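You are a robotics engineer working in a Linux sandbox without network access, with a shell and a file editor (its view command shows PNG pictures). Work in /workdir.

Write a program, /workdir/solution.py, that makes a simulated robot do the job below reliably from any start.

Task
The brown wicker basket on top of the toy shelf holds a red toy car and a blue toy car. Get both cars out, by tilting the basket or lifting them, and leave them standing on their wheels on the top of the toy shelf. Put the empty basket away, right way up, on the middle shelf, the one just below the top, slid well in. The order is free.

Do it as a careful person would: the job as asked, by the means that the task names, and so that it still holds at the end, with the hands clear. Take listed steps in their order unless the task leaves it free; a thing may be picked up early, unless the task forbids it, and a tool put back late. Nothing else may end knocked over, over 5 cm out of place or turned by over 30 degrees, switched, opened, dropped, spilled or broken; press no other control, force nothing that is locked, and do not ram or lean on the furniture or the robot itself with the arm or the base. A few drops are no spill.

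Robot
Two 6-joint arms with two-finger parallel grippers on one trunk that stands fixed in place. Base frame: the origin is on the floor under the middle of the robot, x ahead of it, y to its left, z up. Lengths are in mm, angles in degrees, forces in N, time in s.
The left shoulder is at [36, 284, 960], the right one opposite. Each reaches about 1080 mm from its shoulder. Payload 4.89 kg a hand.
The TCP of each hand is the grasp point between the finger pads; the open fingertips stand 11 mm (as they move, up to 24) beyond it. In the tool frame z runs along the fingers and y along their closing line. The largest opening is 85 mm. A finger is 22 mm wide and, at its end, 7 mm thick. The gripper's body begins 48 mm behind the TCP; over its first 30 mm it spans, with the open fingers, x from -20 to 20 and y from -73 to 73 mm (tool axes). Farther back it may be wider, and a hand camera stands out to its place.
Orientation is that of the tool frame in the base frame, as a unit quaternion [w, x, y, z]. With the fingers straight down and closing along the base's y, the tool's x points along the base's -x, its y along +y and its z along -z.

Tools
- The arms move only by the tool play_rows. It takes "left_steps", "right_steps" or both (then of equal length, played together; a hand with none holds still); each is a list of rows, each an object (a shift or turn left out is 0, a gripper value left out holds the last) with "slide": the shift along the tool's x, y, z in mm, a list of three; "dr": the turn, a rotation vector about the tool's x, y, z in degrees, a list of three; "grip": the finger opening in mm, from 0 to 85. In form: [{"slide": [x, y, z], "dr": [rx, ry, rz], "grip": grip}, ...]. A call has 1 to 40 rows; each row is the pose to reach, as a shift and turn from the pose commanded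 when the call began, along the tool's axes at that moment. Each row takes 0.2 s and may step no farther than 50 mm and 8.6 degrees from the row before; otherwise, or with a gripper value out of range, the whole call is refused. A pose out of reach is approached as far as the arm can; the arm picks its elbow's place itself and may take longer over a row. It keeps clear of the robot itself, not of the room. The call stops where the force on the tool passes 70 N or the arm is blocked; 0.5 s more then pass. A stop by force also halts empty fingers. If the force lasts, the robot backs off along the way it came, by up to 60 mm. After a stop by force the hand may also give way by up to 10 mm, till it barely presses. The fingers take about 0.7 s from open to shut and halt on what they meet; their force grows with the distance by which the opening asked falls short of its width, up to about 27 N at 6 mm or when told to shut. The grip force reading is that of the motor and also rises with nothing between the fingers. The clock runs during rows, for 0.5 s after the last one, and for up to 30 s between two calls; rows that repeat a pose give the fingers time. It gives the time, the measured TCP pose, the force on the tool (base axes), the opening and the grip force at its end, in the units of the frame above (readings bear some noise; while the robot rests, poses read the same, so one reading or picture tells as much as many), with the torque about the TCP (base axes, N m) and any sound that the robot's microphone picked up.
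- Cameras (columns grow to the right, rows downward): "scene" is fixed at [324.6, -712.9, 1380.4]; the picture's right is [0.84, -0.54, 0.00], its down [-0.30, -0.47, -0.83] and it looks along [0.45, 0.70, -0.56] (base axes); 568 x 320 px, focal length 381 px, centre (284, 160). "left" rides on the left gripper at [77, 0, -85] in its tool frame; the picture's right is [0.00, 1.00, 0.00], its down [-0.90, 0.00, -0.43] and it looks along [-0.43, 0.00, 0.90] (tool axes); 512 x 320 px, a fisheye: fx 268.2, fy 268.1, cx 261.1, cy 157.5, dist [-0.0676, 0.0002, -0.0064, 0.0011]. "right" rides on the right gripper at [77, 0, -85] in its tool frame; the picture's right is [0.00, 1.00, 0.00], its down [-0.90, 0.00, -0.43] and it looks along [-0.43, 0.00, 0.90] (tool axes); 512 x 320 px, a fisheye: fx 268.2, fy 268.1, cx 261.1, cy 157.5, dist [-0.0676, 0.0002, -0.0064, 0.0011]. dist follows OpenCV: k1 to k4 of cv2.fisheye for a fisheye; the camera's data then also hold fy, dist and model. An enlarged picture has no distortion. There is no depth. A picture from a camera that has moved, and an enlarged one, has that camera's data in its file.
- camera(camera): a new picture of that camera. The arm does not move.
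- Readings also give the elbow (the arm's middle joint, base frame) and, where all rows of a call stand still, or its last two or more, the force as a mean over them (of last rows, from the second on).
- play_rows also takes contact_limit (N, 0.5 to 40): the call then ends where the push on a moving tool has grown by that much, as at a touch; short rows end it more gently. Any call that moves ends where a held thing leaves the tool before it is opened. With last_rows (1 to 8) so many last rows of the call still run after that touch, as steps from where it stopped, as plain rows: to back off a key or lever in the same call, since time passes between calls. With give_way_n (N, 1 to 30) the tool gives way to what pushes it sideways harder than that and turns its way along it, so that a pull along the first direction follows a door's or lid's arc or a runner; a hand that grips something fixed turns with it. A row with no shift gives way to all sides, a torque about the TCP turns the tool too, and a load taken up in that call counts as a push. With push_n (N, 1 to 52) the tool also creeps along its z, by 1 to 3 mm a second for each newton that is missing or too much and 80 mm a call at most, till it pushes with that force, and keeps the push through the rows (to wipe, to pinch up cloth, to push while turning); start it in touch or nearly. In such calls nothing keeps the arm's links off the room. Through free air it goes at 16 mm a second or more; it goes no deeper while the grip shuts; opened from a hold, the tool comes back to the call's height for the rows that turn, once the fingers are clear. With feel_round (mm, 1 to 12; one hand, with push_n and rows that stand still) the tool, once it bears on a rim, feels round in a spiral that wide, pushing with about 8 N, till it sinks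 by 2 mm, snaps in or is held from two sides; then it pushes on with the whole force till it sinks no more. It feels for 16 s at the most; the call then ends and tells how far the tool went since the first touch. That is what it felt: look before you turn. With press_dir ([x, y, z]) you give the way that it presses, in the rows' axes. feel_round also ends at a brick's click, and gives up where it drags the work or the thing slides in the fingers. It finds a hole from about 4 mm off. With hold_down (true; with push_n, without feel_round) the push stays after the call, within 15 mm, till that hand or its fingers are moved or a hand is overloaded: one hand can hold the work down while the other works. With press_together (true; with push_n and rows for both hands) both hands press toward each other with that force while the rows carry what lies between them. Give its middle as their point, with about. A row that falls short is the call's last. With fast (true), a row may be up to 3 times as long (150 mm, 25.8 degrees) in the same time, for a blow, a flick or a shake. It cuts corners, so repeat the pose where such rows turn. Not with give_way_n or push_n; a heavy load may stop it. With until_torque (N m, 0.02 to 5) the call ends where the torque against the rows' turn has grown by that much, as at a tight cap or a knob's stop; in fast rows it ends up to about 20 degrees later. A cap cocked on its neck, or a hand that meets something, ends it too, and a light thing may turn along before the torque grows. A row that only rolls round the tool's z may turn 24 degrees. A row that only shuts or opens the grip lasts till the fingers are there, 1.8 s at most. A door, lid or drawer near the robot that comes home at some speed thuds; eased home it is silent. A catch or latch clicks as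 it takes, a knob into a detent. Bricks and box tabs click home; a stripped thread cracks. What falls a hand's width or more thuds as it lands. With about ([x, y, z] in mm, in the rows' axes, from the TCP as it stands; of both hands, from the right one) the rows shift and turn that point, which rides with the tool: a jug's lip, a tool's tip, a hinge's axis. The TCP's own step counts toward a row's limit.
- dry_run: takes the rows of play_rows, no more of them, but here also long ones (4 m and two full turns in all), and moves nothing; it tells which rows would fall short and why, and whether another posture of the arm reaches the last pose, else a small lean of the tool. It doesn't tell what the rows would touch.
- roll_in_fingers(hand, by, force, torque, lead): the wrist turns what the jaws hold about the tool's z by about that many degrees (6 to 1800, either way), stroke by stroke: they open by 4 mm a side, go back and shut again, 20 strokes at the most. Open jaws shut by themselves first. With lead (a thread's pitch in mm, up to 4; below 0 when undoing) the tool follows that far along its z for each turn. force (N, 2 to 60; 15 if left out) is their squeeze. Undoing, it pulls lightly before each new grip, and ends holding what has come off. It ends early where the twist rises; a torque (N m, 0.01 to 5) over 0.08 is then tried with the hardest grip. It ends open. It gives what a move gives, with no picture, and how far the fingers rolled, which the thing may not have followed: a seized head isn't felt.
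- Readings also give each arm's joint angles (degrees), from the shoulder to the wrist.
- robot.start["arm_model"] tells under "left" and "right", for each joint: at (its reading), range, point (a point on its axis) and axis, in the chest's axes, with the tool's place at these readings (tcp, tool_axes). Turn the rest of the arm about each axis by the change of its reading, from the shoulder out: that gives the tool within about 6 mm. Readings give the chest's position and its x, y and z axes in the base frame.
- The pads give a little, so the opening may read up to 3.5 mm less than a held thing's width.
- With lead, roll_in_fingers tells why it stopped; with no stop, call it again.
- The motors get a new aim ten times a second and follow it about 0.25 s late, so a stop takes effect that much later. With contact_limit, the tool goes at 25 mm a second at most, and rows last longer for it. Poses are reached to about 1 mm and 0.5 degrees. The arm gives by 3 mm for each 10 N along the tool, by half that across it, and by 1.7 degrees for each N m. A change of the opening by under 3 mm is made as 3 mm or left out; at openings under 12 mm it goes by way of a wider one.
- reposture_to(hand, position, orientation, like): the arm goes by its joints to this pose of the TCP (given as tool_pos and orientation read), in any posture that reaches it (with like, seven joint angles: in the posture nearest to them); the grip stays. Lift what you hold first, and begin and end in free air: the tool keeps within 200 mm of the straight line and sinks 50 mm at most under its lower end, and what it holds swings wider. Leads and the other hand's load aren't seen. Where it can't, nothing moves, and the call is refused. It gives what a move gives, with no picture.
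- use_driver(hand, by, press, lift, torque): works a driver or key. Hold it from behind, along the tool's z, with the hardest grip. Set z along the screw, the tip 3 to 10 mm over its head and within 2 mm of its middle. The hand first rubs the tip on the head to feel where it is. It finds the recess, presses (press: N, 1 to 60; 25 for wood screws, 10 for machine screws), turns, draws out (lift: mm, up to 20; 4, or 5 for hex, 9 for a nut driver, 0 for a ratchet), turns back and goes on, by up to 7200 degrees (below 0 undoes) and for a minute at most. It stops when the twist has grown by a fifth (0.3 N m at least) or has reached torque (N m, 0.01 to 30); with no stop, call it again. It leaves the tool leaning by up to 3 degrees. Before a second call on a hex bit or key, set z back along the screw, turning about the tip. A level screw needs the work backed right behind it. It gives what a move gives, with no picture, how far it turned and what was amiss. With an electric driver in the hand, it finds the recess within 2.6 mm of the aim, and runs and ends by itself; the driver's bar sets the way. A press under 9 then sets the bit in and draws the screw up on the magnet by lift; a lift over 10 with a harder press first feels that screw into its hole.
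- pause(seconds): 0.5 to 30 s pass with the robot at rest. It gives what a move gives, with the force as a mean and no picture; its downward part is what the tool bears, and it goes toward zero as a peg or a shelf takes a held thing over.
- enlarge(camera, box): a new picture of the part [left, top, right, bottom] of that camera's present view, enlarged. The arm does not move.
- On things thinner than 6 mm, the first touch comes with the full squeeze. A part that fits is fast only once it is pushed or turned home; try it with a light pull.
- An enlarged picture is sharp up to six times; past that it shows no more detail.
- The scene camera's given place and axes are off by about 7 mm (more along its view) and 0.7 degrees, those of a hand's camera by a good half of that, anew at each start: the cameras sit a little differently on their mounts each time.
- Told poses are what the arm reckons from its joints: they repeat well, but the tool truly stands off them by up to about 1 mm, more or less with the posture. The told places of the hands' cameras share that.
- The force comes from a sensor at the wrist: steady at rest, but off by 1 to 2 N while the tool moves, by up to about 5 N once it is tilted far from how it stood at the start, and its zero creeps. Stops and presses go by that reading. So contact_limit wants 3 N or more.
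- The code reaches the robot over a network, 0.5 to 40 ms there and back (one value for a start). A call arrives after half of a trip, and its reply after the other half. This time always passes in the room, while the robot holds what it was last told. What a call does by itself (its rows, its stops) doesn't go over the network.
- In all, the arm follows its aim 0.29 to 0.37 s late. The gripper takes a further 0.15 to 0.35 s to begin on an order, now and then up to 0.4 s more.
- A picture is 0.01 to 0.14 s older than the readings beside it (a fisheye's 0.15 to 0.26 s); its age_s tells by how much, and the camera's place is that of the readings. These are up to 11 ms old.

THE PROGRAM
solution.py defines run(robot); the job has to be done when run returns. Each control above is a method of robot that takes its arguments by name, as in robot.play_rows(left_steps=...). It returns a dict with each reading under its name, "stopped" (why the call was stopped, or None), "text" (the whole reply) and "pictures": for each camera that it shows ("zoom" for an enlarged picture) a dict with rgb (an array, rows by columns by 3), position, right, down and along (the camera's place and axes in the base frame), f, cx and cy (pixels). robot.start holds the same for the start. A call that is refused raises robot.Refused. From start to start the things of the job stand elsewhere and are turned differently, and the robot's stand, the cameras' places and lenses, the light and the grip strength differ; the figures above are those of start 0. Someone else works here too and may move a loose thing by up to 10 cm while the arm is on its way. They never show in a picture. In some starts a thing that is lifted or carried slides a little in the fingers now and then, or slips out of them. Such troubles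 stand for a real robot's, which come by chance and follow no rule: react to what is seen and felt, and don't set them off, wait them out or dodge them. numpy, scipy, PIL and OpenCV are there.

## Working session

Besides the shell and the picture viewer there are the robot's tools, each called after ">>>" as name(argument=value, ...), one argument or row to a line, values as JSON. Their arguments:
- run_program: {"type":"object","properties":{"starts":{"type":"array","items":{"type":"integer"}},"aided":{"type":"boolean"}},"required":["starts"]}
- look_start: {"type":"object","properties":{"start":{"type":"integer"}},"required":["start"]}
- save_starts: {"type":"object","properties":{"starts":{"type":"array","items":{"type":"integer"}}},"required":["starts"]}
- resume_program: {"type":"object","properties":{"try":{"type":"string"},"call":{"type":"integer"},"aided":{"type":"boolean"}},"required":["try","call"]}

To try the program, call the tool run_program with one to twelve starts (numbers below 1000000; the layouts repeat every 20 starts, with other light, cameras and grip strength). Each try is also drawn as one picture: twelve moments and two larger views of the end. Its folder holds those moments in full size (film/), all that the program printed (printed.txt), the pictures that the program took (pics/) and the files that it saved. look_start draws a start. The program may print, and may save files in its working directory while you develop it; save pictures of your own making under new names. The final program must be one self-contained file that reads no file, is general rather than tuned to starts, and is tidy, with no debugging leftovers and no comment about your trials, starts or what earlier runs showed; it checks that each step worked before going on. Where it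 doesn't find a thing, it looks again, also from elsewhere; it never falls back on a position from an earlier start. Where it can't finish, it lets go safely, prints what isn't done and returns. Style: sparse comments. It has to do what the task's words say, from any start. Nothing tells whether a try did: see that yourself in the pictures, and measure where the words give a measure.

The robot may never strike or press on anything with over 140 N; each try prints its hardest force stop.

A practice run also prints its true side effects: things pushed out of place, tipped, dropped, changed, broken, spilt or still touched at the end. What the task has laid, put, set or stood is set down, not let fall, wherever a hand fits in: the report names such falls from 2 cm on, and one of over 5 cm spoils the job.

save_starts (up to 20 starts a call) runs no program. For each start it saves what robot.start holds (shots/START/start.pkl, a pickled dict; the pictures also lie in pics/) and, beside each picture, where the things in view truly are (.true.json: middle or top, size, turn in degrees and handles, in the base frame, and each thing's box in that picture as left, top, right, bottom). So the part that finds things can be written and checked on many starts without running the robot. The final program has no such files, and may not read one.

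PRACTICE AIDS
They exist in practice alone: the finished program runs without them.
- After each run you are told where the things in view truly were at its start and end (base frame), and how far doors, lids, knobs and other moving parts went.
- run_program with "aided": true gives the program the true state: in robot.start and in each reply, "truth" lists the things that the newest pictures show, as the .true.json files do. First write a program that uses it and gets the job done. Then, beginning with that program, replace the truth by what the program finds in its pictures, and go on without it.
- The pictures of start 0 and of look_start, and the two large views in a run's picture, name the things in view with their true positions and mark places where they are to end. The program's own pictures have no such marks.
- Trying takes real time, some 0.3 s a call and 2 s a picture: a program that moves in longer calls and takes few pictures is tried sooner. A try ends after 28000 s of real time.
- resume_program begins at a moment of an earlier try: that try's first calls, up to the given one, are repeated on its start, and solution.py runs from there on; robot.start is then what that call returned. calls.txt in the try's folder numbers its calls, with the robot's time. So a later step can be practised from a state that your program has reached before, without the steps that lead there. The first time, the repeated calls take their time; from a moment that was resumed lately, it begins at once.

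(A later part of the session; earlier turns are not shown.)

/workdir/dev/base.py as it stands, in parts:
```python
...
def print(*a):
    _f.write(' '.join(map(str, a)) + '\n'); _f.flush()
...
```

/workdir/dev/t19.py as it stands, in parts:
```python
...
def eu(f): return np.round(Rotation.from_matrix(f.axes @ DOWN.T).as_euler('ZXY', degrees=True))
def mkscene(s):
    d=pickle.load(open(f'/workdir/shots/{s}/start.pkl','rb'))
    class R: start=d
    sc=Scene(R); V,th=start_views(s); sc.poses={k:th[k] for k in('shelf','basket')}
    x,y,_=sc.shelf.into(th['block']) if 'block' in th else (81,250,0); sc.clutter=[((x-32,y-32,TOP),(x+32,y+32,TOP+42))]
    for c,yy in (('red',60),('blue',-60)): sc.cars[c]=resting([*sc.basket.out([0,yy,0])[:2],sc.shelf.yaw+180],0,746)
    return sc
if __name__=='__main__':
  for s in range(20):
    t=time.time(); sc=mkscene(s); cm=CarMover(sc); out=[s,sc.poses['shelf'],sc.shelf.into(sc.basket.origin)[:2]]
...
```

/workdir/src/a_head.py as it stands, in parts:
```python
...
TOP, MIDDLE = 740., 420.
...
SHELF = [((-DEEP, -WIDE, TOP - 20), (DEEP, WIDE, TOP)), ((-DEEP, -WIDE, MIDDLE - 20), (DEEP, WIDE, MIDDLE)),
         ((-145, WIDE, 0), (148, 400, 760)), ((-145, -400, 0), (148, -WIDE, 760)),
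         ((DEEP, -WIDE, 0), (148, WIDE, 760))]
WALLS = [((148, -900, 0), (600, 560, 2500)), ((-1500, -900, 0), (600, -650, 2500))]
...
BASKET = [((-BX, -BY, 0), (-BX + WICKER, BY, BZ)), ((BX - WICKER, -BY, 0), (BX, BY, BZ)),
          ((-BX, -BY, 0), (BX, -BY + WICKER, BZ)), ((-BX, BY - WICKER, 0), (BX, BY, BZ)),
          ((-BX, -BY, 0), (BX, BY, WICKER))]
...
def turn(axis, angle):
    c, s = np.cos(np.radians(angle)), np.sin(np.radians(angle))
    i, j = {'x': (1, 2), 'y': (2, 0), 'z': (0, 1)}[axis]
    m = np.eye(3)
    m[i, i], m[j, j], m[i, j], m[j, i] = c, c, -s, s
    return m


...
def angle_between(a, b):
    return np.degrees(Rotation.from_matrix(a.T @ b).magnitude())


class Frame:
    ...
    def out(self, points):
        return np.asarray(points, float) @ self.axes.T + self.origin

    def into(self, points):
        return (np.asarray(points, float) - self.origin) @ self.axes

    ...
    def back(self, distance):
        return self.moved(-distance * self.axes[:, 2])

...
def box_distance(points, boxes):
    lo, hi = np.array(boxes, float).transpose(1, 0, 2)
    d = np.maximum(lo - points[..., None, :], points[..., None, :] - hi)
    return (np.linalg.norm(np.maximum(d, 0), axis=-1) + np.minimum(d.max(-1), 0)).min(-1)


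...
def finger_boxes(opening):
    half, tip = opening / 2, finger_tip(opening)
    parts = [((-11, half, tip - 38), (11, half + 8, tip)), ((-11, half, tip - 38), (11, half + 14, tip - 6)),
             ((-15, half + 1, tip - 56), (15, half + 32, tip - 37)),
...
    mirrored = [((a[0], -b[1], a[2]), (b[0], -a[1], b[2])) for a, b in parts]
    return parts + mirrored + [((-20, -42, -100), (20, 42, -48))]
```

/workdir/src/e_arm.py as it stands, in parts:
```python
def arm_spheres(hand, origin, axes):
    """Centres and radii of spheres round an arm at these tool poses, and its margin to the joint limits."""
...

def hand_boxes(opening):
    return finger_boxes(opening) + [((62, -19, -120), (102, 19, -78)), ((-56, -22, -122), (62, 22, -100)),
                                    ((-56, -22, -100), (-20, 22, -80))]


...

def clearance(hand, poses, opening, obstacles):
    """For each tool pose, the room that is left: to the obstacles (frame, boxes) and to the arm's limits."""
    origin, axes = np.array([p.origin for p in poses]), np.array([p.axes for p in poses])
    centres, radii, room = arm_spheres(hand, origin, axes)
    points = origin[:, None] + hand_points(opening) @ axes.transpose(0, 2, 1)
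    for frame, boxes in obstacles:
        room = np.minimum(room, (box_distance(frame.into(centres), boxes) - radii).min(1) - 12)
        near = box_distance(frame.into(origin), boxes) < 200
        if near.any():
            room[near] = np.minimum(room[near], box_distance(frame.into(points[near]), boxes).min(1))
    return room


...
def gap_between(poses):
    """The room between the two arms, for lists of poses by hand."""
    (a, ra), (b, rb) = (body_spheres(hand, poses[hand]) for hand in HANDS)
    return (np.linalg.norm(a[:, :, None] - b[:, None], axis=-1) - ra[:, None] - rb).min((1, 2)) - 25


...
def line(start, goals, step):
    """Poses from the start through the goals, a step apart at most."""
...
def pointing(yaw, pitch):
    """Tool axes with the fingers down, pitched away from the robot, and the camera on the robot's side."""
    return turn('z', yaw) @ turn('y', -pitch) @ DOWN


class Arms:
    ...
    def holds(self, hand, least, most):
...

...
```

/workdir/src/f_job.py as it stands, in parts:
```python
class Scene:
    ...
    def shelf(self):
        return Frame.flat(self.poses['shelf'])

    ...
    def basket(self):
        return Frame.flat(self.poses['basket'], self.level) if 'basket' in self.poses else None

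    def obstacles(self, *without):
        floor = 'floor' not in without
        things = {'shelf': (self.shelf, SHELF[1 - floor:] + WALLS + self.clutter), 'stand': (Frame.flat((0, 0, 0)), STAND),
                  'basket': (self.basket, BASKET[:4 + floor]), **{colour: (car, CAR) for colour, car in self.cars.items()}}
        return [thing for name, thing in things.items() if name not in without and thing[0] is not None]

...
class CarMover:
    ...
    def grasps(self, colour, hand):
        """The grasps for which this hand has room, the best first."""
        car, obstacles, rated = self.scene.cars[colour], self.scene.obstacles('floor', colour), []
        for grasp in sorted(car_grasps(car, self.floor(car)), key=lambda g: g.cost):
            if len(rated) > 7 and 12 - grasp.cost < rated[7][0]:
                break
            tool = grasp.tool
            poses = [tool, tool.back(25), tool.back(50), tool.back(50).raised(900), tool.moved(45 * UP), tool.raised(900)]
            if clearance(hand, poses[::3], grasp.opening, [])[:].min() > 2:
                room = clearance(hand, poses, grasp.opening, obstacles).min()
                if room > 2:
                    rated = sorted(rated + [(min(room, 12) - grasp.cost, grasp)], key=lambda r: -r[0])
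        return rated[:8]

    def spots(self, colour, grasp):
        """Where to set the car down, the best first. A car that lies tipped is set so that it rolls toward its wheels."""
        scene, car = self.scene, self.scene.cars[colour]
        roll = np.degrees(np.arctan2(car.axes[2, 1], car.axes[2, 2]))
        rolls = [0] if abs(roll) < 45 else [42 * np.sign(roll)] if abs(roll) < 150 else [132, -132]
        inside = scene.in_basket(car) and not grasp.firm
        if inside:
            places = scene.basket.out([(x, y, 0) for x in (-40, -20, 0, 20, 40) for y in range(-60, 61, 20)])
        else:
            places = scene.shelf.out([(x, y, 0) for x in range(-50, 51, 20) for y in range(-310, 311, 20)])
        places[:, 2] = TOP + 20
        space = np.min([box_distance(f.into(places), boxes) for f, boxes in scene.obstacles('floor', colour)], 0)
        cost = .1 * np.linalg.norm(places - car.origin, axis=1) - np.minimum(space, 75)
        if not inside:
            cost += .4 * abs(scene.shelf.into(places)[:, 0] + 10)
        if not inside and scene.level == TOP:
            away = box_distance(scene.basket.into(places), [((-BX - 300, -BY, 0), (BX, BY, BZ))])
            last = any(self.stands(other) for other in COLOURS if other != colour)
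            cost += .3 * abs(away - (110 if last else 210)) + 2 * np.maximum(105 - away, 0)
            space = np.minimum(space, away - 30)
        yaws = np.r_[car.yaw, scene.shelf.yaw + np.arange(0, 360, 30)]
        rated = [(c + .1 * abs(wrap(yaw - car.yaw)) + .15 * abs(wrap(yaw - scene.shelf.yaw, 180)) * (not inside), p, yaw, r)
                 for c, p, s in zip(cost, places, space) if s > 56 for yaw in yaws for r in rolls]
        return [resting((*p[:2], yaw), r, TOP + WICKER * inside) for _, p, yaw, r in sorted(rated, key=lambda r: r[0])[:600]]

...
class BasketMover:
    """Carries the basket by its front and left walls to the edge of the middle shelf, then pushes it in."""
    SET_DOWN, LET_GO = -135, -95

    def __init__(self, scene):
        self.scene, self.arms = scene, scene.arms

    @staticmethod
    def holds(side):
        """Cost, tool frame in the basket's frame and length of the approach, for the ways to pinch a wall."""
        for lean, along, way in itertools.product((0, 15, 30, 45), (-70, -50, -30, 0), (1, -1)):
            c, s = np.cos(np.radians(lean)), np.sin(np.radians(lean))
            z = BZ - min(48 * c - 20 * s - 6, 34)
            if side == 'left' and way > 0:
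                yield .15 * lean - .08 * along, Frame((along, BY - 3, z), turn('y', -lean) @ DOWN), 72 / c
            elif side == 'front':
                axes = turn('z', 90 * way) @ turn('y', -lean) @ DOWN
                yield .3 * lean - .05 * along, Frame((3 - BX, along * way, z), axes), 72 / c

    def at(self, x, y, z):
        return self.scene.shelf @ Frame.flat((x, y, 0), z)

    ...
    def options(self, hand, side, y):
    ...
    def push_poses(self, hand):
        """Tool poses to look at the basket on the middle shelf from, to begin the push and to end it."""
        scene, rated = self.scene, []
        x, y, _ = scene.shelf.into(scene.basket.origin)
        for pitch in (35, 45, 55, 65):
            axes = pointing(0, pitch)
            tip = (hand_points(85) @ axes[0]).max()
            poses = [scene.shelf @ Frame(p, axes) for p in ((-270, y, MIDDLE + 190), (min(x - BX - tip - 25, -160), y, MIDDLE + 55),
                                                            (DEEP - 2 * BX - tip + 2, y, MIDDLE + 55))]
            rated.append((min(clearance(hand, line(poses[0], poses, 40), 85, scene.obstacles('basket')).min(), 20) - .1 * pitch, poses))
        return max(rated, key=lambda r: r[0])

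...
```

```bash
cd /workdir; python3 - <<'E'
p='/workdir/src/e_arm.py'; s=open(p).read()
i=s.index("def hand_boxes("); j=s.index("def clearance(")
s=s[:i]+'''def surface(boxes):
    points = []
    for lo, hi in boxes:
        steps = [np.linspace(a, b, int((b - a) / (8 if hi[2] > -45 else 16)) + 2) for a, b in zip(lo, hi)]
        points.append(np.stack(np.meshgrid(*steps), -1).reshape(-1, 3))
    points = np.concatenate(points)
    return points[box_distance(points, boxes) > -.5]


@functools.lru_cache(None)
def hand_points(opening):
    """Points on the gripper and its camera, in the tool frame."""
    body = surface(finger_boxes(opening) + [((-56, -22, -124), (66, 22, -100)), ((-56, -22, -100), (-20, 22, -80))])
    return np.r_[body, Frame((82, 0, -98), turn('y', -25.5)).out(surface([((-18,) * 3, (18,) * 3)]))]


'''+s[j:]
open(p,'w').write(s)
E
cat > dev/t20.py <<'E'
__name__='x'; exec(open('dev/t19.py').read())
sc=mkscene(1); sc.cars={}; bm=BasketMover(sc)
for y in (-110,-30,60,130):
    A=bm.options('left','left',y); B=bm.options('right','front',y)
    print(y,[(a[2].origin[0],eu(a[2])[2],round(a[1])) for a in A]); print('   ',len(B))
    for a in A[:1]:
      for b in B[:12]:
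        g=gap_between({'left':a[4],'right':b[4]})
        print('     ',b[2].origin[1],eu(b[2]),round(b[1]),g.round().astype(int)[::2])
E
python3 dev/t20.py | sed 's/np.float64//g'
```

```text
-110 []
    24
-30 []
    22
60 []
    20
130 []
    17
```

```bash
cd /workdir; cat > dev/t20.py <<'E'
__name__='x'; exec(open('dev/t19.py').read())
for s in (1,):
 for y in (-170,-110,60):
  sc=mkscene(s); sc.cars={}; bm=BasketMover(sc)
  for hand,side in (('left','left'),):
    way=line(sc.basket,bm.way(y)+[bm.at(-135,y,MIDDLE)],90); last=bm.at(-95 if side=='front' else -135,y,MIDDLE)
    for cost,hold,ap in bm.holds(side):
        if abs(hold.origin[0 if side=='left' else 1]) not in (70,): continue
        poses=[(sc.basket@hold).back(ap)]+[p@hold for p in [sc.basket]+way]+[last@hold,(last@hold).back(ap)]
        fits=box_distance(np.concatenate([hold.back(d).out(hand_points(40)) for d in range(0,80,12)]),BASKET).min()
        print(y,hand,hold.origin,eu(hold),'%.0f'%fits,clearance(hand,poses,40,[]).min().round(),clearance(hand,poses,40,sc.obstacles('basket')).round().astype(int))
    c,r,m=arm_spheres(hand,np.array([p.origin for p in poses[-4:]]),np.array([p.axes for p in poses[-4:]])); print((box_distance(sc.shelf.into(c),SHELF+WALLS)-r)[1].round()); print(sc.shelf.into(c)[1,[3,5,8,11,12,15,17]].round().tolist())
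E
python3 dev/t20.py | sed 's/np.float64//g'
```

```text
-170 left [-70. 142.  56.] [-0.  0.  0.] 9 46.0 [ 78  34  64  75 135 108  60  67  65  37 -29 -39 -61 -61 -12]
-170 left [-70. 142.  56.] [ -0.   0. -15.] 7 40.0 [104  32  62  76 132  96  45  52  49  52 -16 -49 -72 -72 -21]
-170 left [-70.  142.   64.4] [ -0.   0. -30.] 6 28.0 [112  40  70  85 123  81  28  33  30  35  30 -29 -24 -24  14]
-170 left [-70.  142.   76.2] [ -0.   0. -45.] 2 8.0 [92 53 83 92 93 64  9 13  8 15 14 16 11 11 17]
[343. 265. 207. 185. 133.  89.  71.  58.  38.  27.  27.  32.  40.  92. 144. 182. 191. 206. 188. 176. 169. 167.]
[[-351.0, 395.0, 895.0], [-221.0, 386.0, 895.0], [-219.0, 240.0, 795.0], [-228.0, 101.0, 701.0], [-218.0, 61.0, 674.0], [-368.0, 96.0, 676.0], [-394.0, -28.0, 685.0]]
-110 left [-70. 142.  56.] [-0.  0.  0.] 9 104.0 [ 78  34  64  75 135 137 118 126 109  37 -29 -39 -60 -60 -12]
-110 left [-70. 142.  56.] [ -0.   0. -15.] 7 96.0 [104  32  62  76 132 125 103 110 107  58 -16 -49 -65 -65 -21]
-110 left [-70.  142.   64.4] [ -0.   0. -30.] 6 84.0 [112  40  70  85 123 110  84  90  86  92  30 -29 -24 -24  14]
-110 left [-70.  142.   76.2] [ -0.   0. -45.] 2 63.0 [92 53 83 92 93 92 63 68 63 71 70 15 16 16 73]
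[351. 285. 242. 233. 190. 156. 124. 102.  67.  40.  28.  31.  40.  92. 143. 181. 191. 206. 188. 176. 169. 167.]
[[-354.0, 391.0, 968.0], [-223.0, 381.0, 968.0], [-220.0, 264.0, 836.0], [-228.0, 152.0, 710.0], [-217.0, 120.0, 675.0], [-367.0, 156.0, 676.0], [-394.0, 32.0, 685.0]]
60 left [-70. 142.  56.] [-0.  0.  0.] 9 147.0 [ 78  34  64  75 135 150 135 105  80  37 -29 -39 -60 -60 -12]
60 left [-70. 142.  56.] [ -0.   0. -15.] 7 143.0 [104  32  62  76 132 143 121  79  56  34 -16 -50 -57 -57 -22]
60 left [-70.  142.   64.4] [ -0.   0. -30.] 6 123.0 [112  40  70  85 123 124 101  66  39   3  21 -29 -24 -24  13]
60 left [-70.  142.   76.2] [ -0.   0. -45.] 2 92.0 [ 92  53  83  92  93  95  80  62  19 -24  -5  14  17  17  -9]
[367. 318. 295. 303. 269. 241. 192. 140.  93.  58.  33.  29.  37.  89. 141. 176. 189. 206. 188. 176. 169. 167.]
[[-361.0, 405.0, 1055.0], [-231.0, 393.0, 1055.0], [-223.0, 345.0, 884.0], [-227.0, 301.0, 722.0], [-216.0, 287.0, 677.0], [-365.0, 326.0, 679.0], [-394.0, 202.0, 685.0]]
```

```bash
cd /workdir; python3 - <<'E'
p='/workdir/src/f_job.py'; s=open(p).read()
s=s.replace("SET_DOWN, LET_GO = -135, -95","SET_DOWN, LET_GO = -145, -95")
s=s.replace("itertools.product((0, 15, 30, 45), (-70, -50, -30, 0), (1, -1))","itertools.product((0, 15, 30, 45), (-60, -30, 0), (1, -1))")
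s=s.replace("cost += .3 * abs(away - (110 if last else 210))","cost += .5 * abs(away - (110 if last else 205))")
s=s.replace('''        for pitch in (35, 45, 55, 65):
''','''        for pitch, back in itertools.product((35, 45, 55), (-280, -250, -220)):
''').replace("((-270, y, MIDDLE + 190), (min","((back, y, MIDDLE + 170), (min").replace("20) - .1 * pitch, poses))","20) - .2 * pitch - .05 * back, poses))")
s=s.replace("                if room > 2:\n                    rated = sorted(rated + [(min(room, 12) - grasp.cost, grasp)], key=lambda r: -r[0])","                if room > 2:\n                    swing = angle_between(tool.axes, pointing(self.scene.shelf.yaw, 0))\n                    rated = sorted(rated + [(min(room, 12) - grasp.cost - .04 * swing, grasp)], key=lambda r: -r[0])")
s=s.replace("[])[:].min() > 2","[]).min() > 2")
open(p,'w').write(s)
E
sed -i 's/for s in range(20):/for s in (0,1,2,3,4,7,11,14,16):/' dev/t19.py; python3 dev/t19.py
```

```text
0 [831 53 45.] [-57.3 -89.8] r r 64 [-0 0 0.] [-10 210.] -180 b l 72 [90 0 24.] [ -57.3 -149.8] -180 | -110 ('l', ([-60 , 142 , 76.2]), ([ -0,  0, -45.])) ('r', ([-117, -30,  56.]), ([ 90,  0, -15.])) push 27 -35.0 2.0
1 [760 -18 45.] [-40.3 -89.8] b r 64 [-0 0 0.] [-50 250.] -180 r r 64 [-0 0 0.] [-10 150.] -180 | -110 ('l', ([-60 , 142 , 76.2]), ([ -0,  0, -45.])) ('r', ([-117, -30,  56.]), ([ 90,  0, -15.])) push 27 -35.0 2.1
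2 [725  0  0.] [-34 -90.] r r 64 [-0 0 0.] [-30 190.] 180 b r 64 [ 2 -9 12.] [-50 290.] 60 | -110 ('l', ([-30, 142, 56.]), ([ -0,  0, -15.])) ('r', ([-117, -30,  56.]), ([90, 0, 0.])) push 24 -35.0 2.0
3 [ 725 -100  0.] [ -5 -126.] b r 64 [-0 0 0.] [-10 210.] 180 r r 64 [-0 0 0.] [-10 110.] 180 | -110 ('l', ([-30, 142, 56.]), ([ -0,  0, -15.])) ('r', ([-117, -30,  56.]), ([90, 0, 0.])) push 24 -35.0 1.9
4 [725  0  0.] [ -5 -234.] b r 64 [-0 0 0.] [-10 110.] 180 r r 64 [-0 0 0.] [-10 10.] 180 | -110 ('l', ([-30, 142, 56.]), ([ -0,  0, -15.])) ('r', ([-117, -30,  56.]), ([90, 0, 0.])) push 24 -35.0 2.1
7 [725 -50  0.] [ -5 -179.] b r 64 [-0 0 0.] [-10 170.] 180 r r 64 [-0 0 0.] [-10 70.] 180 | -110 ('l', ([-30, 142, 56.]), ([ -0,  0, -15.])) ('r', ([-117, -30,  56.]), ([90, 0, 0.])) push 24 -35.0 2.0
11 [831 53 45.] [-44.5 -89.8] r r 64 [-0 0 0.] [-30 230.] -180 b r 64 [ -0  0 -12.] [ 50 150.] -180 | -110 ('l', ([-60 , 142 , 76.2]), ([ -0,  0, -45.])) ('r', ([-117, -30,  56.]), ([ 90,  0, -15.])) push 27 -35.0 2.0
14 [ 725 -100  0.] [ -5 -138.] b r 64 [-0 0 0.] [-10 210.] 180 r r 64 [-0 0 0.] [-10 110.] 180 | -110 ('l', ([-30, 142, 56.]), ([ -0,  0, -15.])) ('r', ([-117, -30,  56.]), ([90, 0, 0.])) push 24 -35.0 1.9
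16 [831 53 45.] [-54.4 -89.8] r r 64 [-0 0 0.] [-10 210.] -180 b l 72 [90 0 24.] [ -54.4 -149.8] -180 | -110 ('l', ([-60 , 142 , 76.2]), ([ -0,  0, -45.])) ('r', ([-117, -30,  56.]), ([ 90,  0, -15.])) push 27 -35.0 2.0
```

```bash
cd /workdir && wc -l src/*.py dev/z_dev.py && cat src/a_head.py src/e_arm.py
```

```text
  118 src/a_head.py
  220 src/b_see.py
   32 src/c_find.py
  127 src/d_cars.py
  151 src/e_arm.py
  470 src/f_job.py
   15 src/g_run.py
   59 dev/z_dev.py
 1192 total
"""Lift two toy cars out of a basket, stand them on the shelf's top, put the basket on the middle shelf.

Lengths are in mm, angles in degrees. A flat pose is (x, y, yaw). The shelf's own frame has x toward
the wall, y to the left and z up from the floor; the basket's has x along its short side.
"""
import collections
import functools
import itertools

import cv2
import numpy as np
from scipy.optimize import least_squares
from scipy.spatial.transform import Rotation

HANDS = ('left', 'right')
COLOURS = ('red', 'blue')
UP = np.array([0., 0., 1.])
DOWN = np.diag([-1., 1., -1.])

TOP, MIDDLE = 740., 420.
DEEP, WIDE = 140., 380.
SHELF = [((-DEEP, -WIDE, TOP - 20), (DEEP, WIDE, TOP)), ((-DEEP, -WIDE, MIDDLE - 20), (DEEP, WIDE, MIDDLE)),
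         ((-145, WIDE, 0), (148, 400, 760)), ((-145, -400, 0), (148, -WIDE, 760)),
         ((DEEP, -WIDE, 0), (148, WIDE, 760))]
WALLS = [((148, -900, 0), (600, 560, 2500)), ((-1500, -900, 0), (600, -650, 2500))]
STAND = [((-110, -560, 730), (180, 560, 797)), ((-80, -80, 0), (80, 80, 760))]

BX, BY, BZ, WICKER = 120., 145., 90., 6.
BASKET = [((-BX, -BY, 0), (-BX + WICKER, BY, BZ)), ((BX - WICKER, -BY, 0), (BX, BY, BZ)),
          ((-BX, -BY, 0), (BX, -BY + WICKER, BZ)), ((-BX, BY - WICKER, 0), (BX, BY, BZ)),
          ((-BX, -BY, 0), (BX, BY, WICKER))]


class Trouble(Exception):
    """The job cannot go on."""


def turn(axis, angle):
    c, s = np.cos(np.radians(angle)), np.sin(np.radians(angle))
    i, j = {'x': (1, 2), 'y': (2, 0), 'z': (0, 1)}[axis]
    m = np.eye(3)
    m[i, i], m[j, j], m[i, j], m[j, i] = c, c, -s, s
    return m


def wrap(angle, period=360.):
    return (angle + period / 2) % period - period / 2


def angle_between(a, b):
    return np.degrees(Rotation.from_matrix(a.T @ b).magnitude())


class Frame:
    def __init__(self, origin, axes):
        self.origin, self.axes = np.array(origin, float), axes

    @staticmethod
    def flat(pose, z=0.):
        return Frame([pose[0], pose[1], z], turn('z', pose[2]))

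    @property
    def yaw(self):
        return np.degrees(np.arctan2(self.axes[1, 0], self.axes[0, 0]))

    def out(self, points):
        return np.asarray(points, float) @ self.axes.T + self.origin

    def into(self, points):
        return (np.asarray(points, float) - self.origin) @ self.axes

    def __matmul__(self, other):
        return Frame(self.out(other.origin), self.axes @ other.axes)

    def inverse(self):
        return Frame(-self.origin @ self.axes, self.axes.T)

    def moved(self, shift):
        return Frame(self.origin + shift, self.axes)

    def back(self, distance):
        return self.moved(-distance * self.axes[:, 2])

    def raised(self, z):
        return self.moved(UP * max(z - self.origin[2], 0))


def box_distance(points, boxes):
    lo, hi = np.array(boxes, float).transpose(1, 0, 2)
    d = np.maximum(lo - points[..., None, :], points[..., None, :] - hi)
    return (np.linalg.norm(np.maximum(d, 0), axis=-1) + np.minimum(d.max(-1), 0)).min(-1)


def corners(lo, hi):
    return np.array(list(itertools.product(*zip(lo, hi))), float)


def hidden(eye, points, boxes):
    """Which points lie behind a box, seen from the eye."""
    lo, hi = np.array(boxes, float).transpose(1, 0, 2)
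    ray = (points - eye)[:, None] + 1e-9
    a, b = (lo + .4 - eye) / ray, (hi - .4 - eye) / ray
    near, far = np.minimum(a, b).max(-1), np.maximum(a, b).min(-1)
    return ((near < far) & (near < 1) & (far > 0)).any(-1)


def finger_tip(opening):
    """How far the fingertips stand beyond the TCP."""
    return np.interp(opening, [0, 20, 40, 60, 85], [24.5, 24, 22, 18.5, 11])


def finger_boxes(opening):
    half, tip = opening / 2, finger_tip(opening)
    parts = [((-11, half, tip - 38), (11, half + 8, tip)), ((-11, half, tip - 38), (11, half + 14, tip - 6)),
             ((-15, half + 1, tip - 56), (15, half + 32, tip - 37)),
             ((-19, max(half - 8, 7), -95), (19, 62 + opening / 7, tip - 55))]
    mirrored = [((a[0], -b[1], a[2]), (b[0], -a[1], b[2])) for a, b in parts]
    return parts + mirrored + [((-20, -42, -100), (20, 42, -48))]


def arm_spheres(hand, origin, axes):
    """Centres and radii of spheres round an arm at these tool poses, and its margin to the joint limits."""
    side = 1 if hand == 'right' else -1
    base, z = np.array([60., -420. * side, 960.]), axes[..., 2]
    wrist3 = origin - 242 * z
    d = wrist3 - base
    span = np.hypot(d[:, 0], d[:, 1])
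    pan = np.arctan2(d[:, 1], d[:, 0]) - side * np.arcsin(np.minimum(134 / span, 1))
    ahead = np.stack([np.cos(pan), np.sin(pan), 0 * pan], -1)
    across = np.cross(UP, ahead)
    link = np.cross(z, across)
    bend = np.linalg.norm(link, axis=-1)
    link /= bend[:, None]
    wrist2 = wrist3 - 100 * link
    out, rise = ((wrist2 - base) * ahead).sum(-1), wrist2[:, 2] - base[2]
    stretch = np.hypot(out, rise)
    lift = np.arctan2(out, rise) - np.arccos(np.clip((stretch ** 2 + 425 ** 2 - 392 ** 2) / (850 * stretch), -1, 1))
    upper = 425 * (np.sin(lift)[:, None] * ahead + np.cos(lift)[:, None] * UP)
    roll = np.degrees(np.arctan2((link * axes[..., 1]).sum(-1), -(link * axes[..., 0]).sum(-1)))
    inward = across * side
    elbow, wrist1 = base + upper + 7 * inward, wrist2 - 127 * inward
    spheres = [(base + 138 * inward + upper * t, 62) for t in (.25, .5, .75, 1)] + [(elbow + 65 * inward, 62), (elbow, 66)]
    spheres += [(elbow + (wrist1 - elbow) * t - 12 * inward, 58) for t in (.15, .3, .45, .6, .75, .88)]
    spheres += [(wrist1 - 25 * inward, 50), (wrist1 + 30 * inward, 48), (wrist2 - 45 * inward, 46),
                (wrist2 - 25 * link, 50), (wrist2 + 40 * link, 46), (wrist3 - 25 * z, 50)]
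    spheres += [(wrist3 + t * z, r) for t, r in ((15, 46), (50, 43), (85, 40), (115, 38))]
    margin = np.minimum.reduce([808 - stretch, stretch - 150, span - 170, (168 - abs(roll)) * 4,
                                (108 - np.degrees(lift)) * 4, (bend - .25) * 200])
    return np.stack([c for c, _ in spheres], 1), np.array([r for _, r in spheres]), margin


def surface(boxes):
    points = []
    for lo, hi in boxes:
        steps = [np.linspace(a, b, int((b - a) / (8 if hi[2] > -45 else 16)) + 2) for a, b in zip(lo, hi)]
        points.append(np.stack(np.meshgrid(*steps), -1).reshape(-1, 3))
    points = np.concatenate(points)
    return points[box_distance(points, boxes) > -.5]


@functools.lru_cache(None)
def hand_points(opening):
    """Points on the gripper and its camera, in the tool frame."""
    body = surface(finger_boxes(opening) + [((-56, -22, -124), (66, 22, -100)), ((-56, -22, -100), (-20, 22, -80))])
    return np.r_[body, Frame((82, 0, -98), turn('y', -25.5)).out(surface([((-18,) * 3, (18,) * 3)]))]


def clearance(hand, poses, opening, obstacles):
    """For each tool pose, the room that is left: to the obstacles (frame, boxes) and to the arm's limits."""
    origin, axes = np.array([p.origin for p in poses]), np.array([p.axes for p in poses])
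    centres, radii, room = arm_spheres(hand, origin, axes)
    points = origin[:, None] + hand_points(opening) @ axes.transpose(0, 2, 1)
    for frame, boxes in obstacles:
        room = np.minimum(room, (box_distance(frame.into(centres), boxes) - radii).min(1) - 12)
        near = box_distance(frame.into(origin), boxes) < 200
        if near.any():
            room[near] = np.minimum(room[near], box_distance(frame.into(points[near]), boxes).min(1))
    return room


def body_spheres(hand, poses):
    origin, axes = np.array([p.origin for p in poses]), np.array([p.axes for p in poses])
    centres, radii, _ = arm_spheres(hand, origin, axes)
    parts = np.array([(82, 0, -98, 26), (-38, 0, -100, 30), (0, 45, -65, 34), (0, -45, -65, 34), (0, 0, -70, 34),
                      (0, 28, -10, 30), (0, -28, -10, 30)], float)
    return np.concatenate([centres, origin[:, None] + parts[:, :3] @ axes.transpose(0, 2, 1)], 1), np.r_[radii, parts[:, 3]]


def gap_between(poses):
    """The room between the two arms, for lists of poses by hand."""
    (a, ra), (b, rb) = (body_spheres(hand, poses[hand]) for hand in HANDS)
    return (np.linalg.norm(a[:, :, None] - b[:, None], axis=-1) - ra[:, None] - rb).min((1, 2)) - 25


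def between(a, b, t):
    swing = Rotation.from_matrix(a.axes.T @ b.axes).as_rotvec()
    return Frame(a.origin + t * (b.origin - a.origin), a.axes @ Rotation.from_rotvec(t * swing).as_matrix())


def line(start, goals, step):
    """Poses from the start through the goals, a step apart at most."""
    poses = []
    for a, b in zip([start] + goals, goals):
        n = int(max(np.linalg.norm(b.origin - a.origin) / step, angle_between(a.axes, b.axes) / min(8, step / 4))) + 1
        poses += [between(a, b, (k + 1) / n) for k in range(n)]
    return poses


def pointing(yaw, pitch):
    """Tool axes with the fingers down, pitched away from the robot, and the camera on the robot's side."""
    return turn('z', yaw) @ turn('y', -pitch) @ DOWN


class Arms:
    def __init__(self, robot):
        self.robot, self.readings = robot, robot.start
        self.aim = {hand: self.pose(hand) for hand in HANDS}
        self.mounts = {name: np.zeros(6) for name in HANDS + ('scene',)}

    def pose(self, hand):
        q = self.readings[hand + '_orientation']
        return Frame(self.readings[hand + '_tool_pos'], Rotation.from_quat([*q[1:], q[0]]).as_matrix())

    def opening(self, hand):
        return self.readings[hand + '_opening']

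    def holds(self, hand, least, most):
        return least < self.opening(hand) < most and self.readings[hand + '_gripper_force'] > 12

    def view(self, name, picture=None):
        picture = picture or self.robot.camera(camera=name)['pictures'][name]
        own = (self.pose(name), self.opening(name)) if name in HANDS else ()
        view = View(name, picture, self.mounts, *own)
        for hand in HANDS:
            if hand != name:
                centres, radii = body_spheres(hand, [self.pose(hand)])
                view.mask_spheres(centres[0], radii)
        return view

    def play(self, paths, grip=None, **options):
        """Move along lists of poses by hand. Returns whether the hands got to the end."""
        for first in range(0, max(map(len, paths.values())), 40):
            steps = {}
            for hand, path in paths.items():
                moves = [self.aim[hand].inverse() @ pose for pose in path[first:first + 40]]
                steps[hand + '_steps'] = [{'slide': m.origin.tolist(), **({} if grip is None else {'grip': grip}),
                                           'dr': Rotation.from_matrix(m.axes).as_rotvec(degrees=True).tolist()} for m in moves]
            self.readings = self.robot.play_rows(**steps, **options)
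            arrived = not self.readings['stopped']
            for hand, path in paths.items():
                goal = path[first:first + 40][-1]
                reached = not self.readings['stopped'] and np.linalg.norm(self.pose(hand).origin - goal.origin) < 8
                self.aim[hand] = goal if reached else self.pose(hand)
                arrived &= reached
            if not arrived:
                return False
        return True

    def go(self, goals, step=40., **options):
        """Move straight to a pose for each hand named."""
        n = max(len(line(self.aim[hand], [goal], step)) for hand, goal in goals.items())
        return self.play({hand: [between(self.aim[hand], goal, (k + 1) / n) for k in range(n)]
                          for hand, goal in goals.items()}, **options)

    def grip(self, hands, opening):
        self.play({hand: [self.aim[hand]] for hand in hands}, opening)

    def back_off(self, hands, distance):
        return self.go({hand: self.aim[hand].back(distance) for hand in hands}, 20)
```

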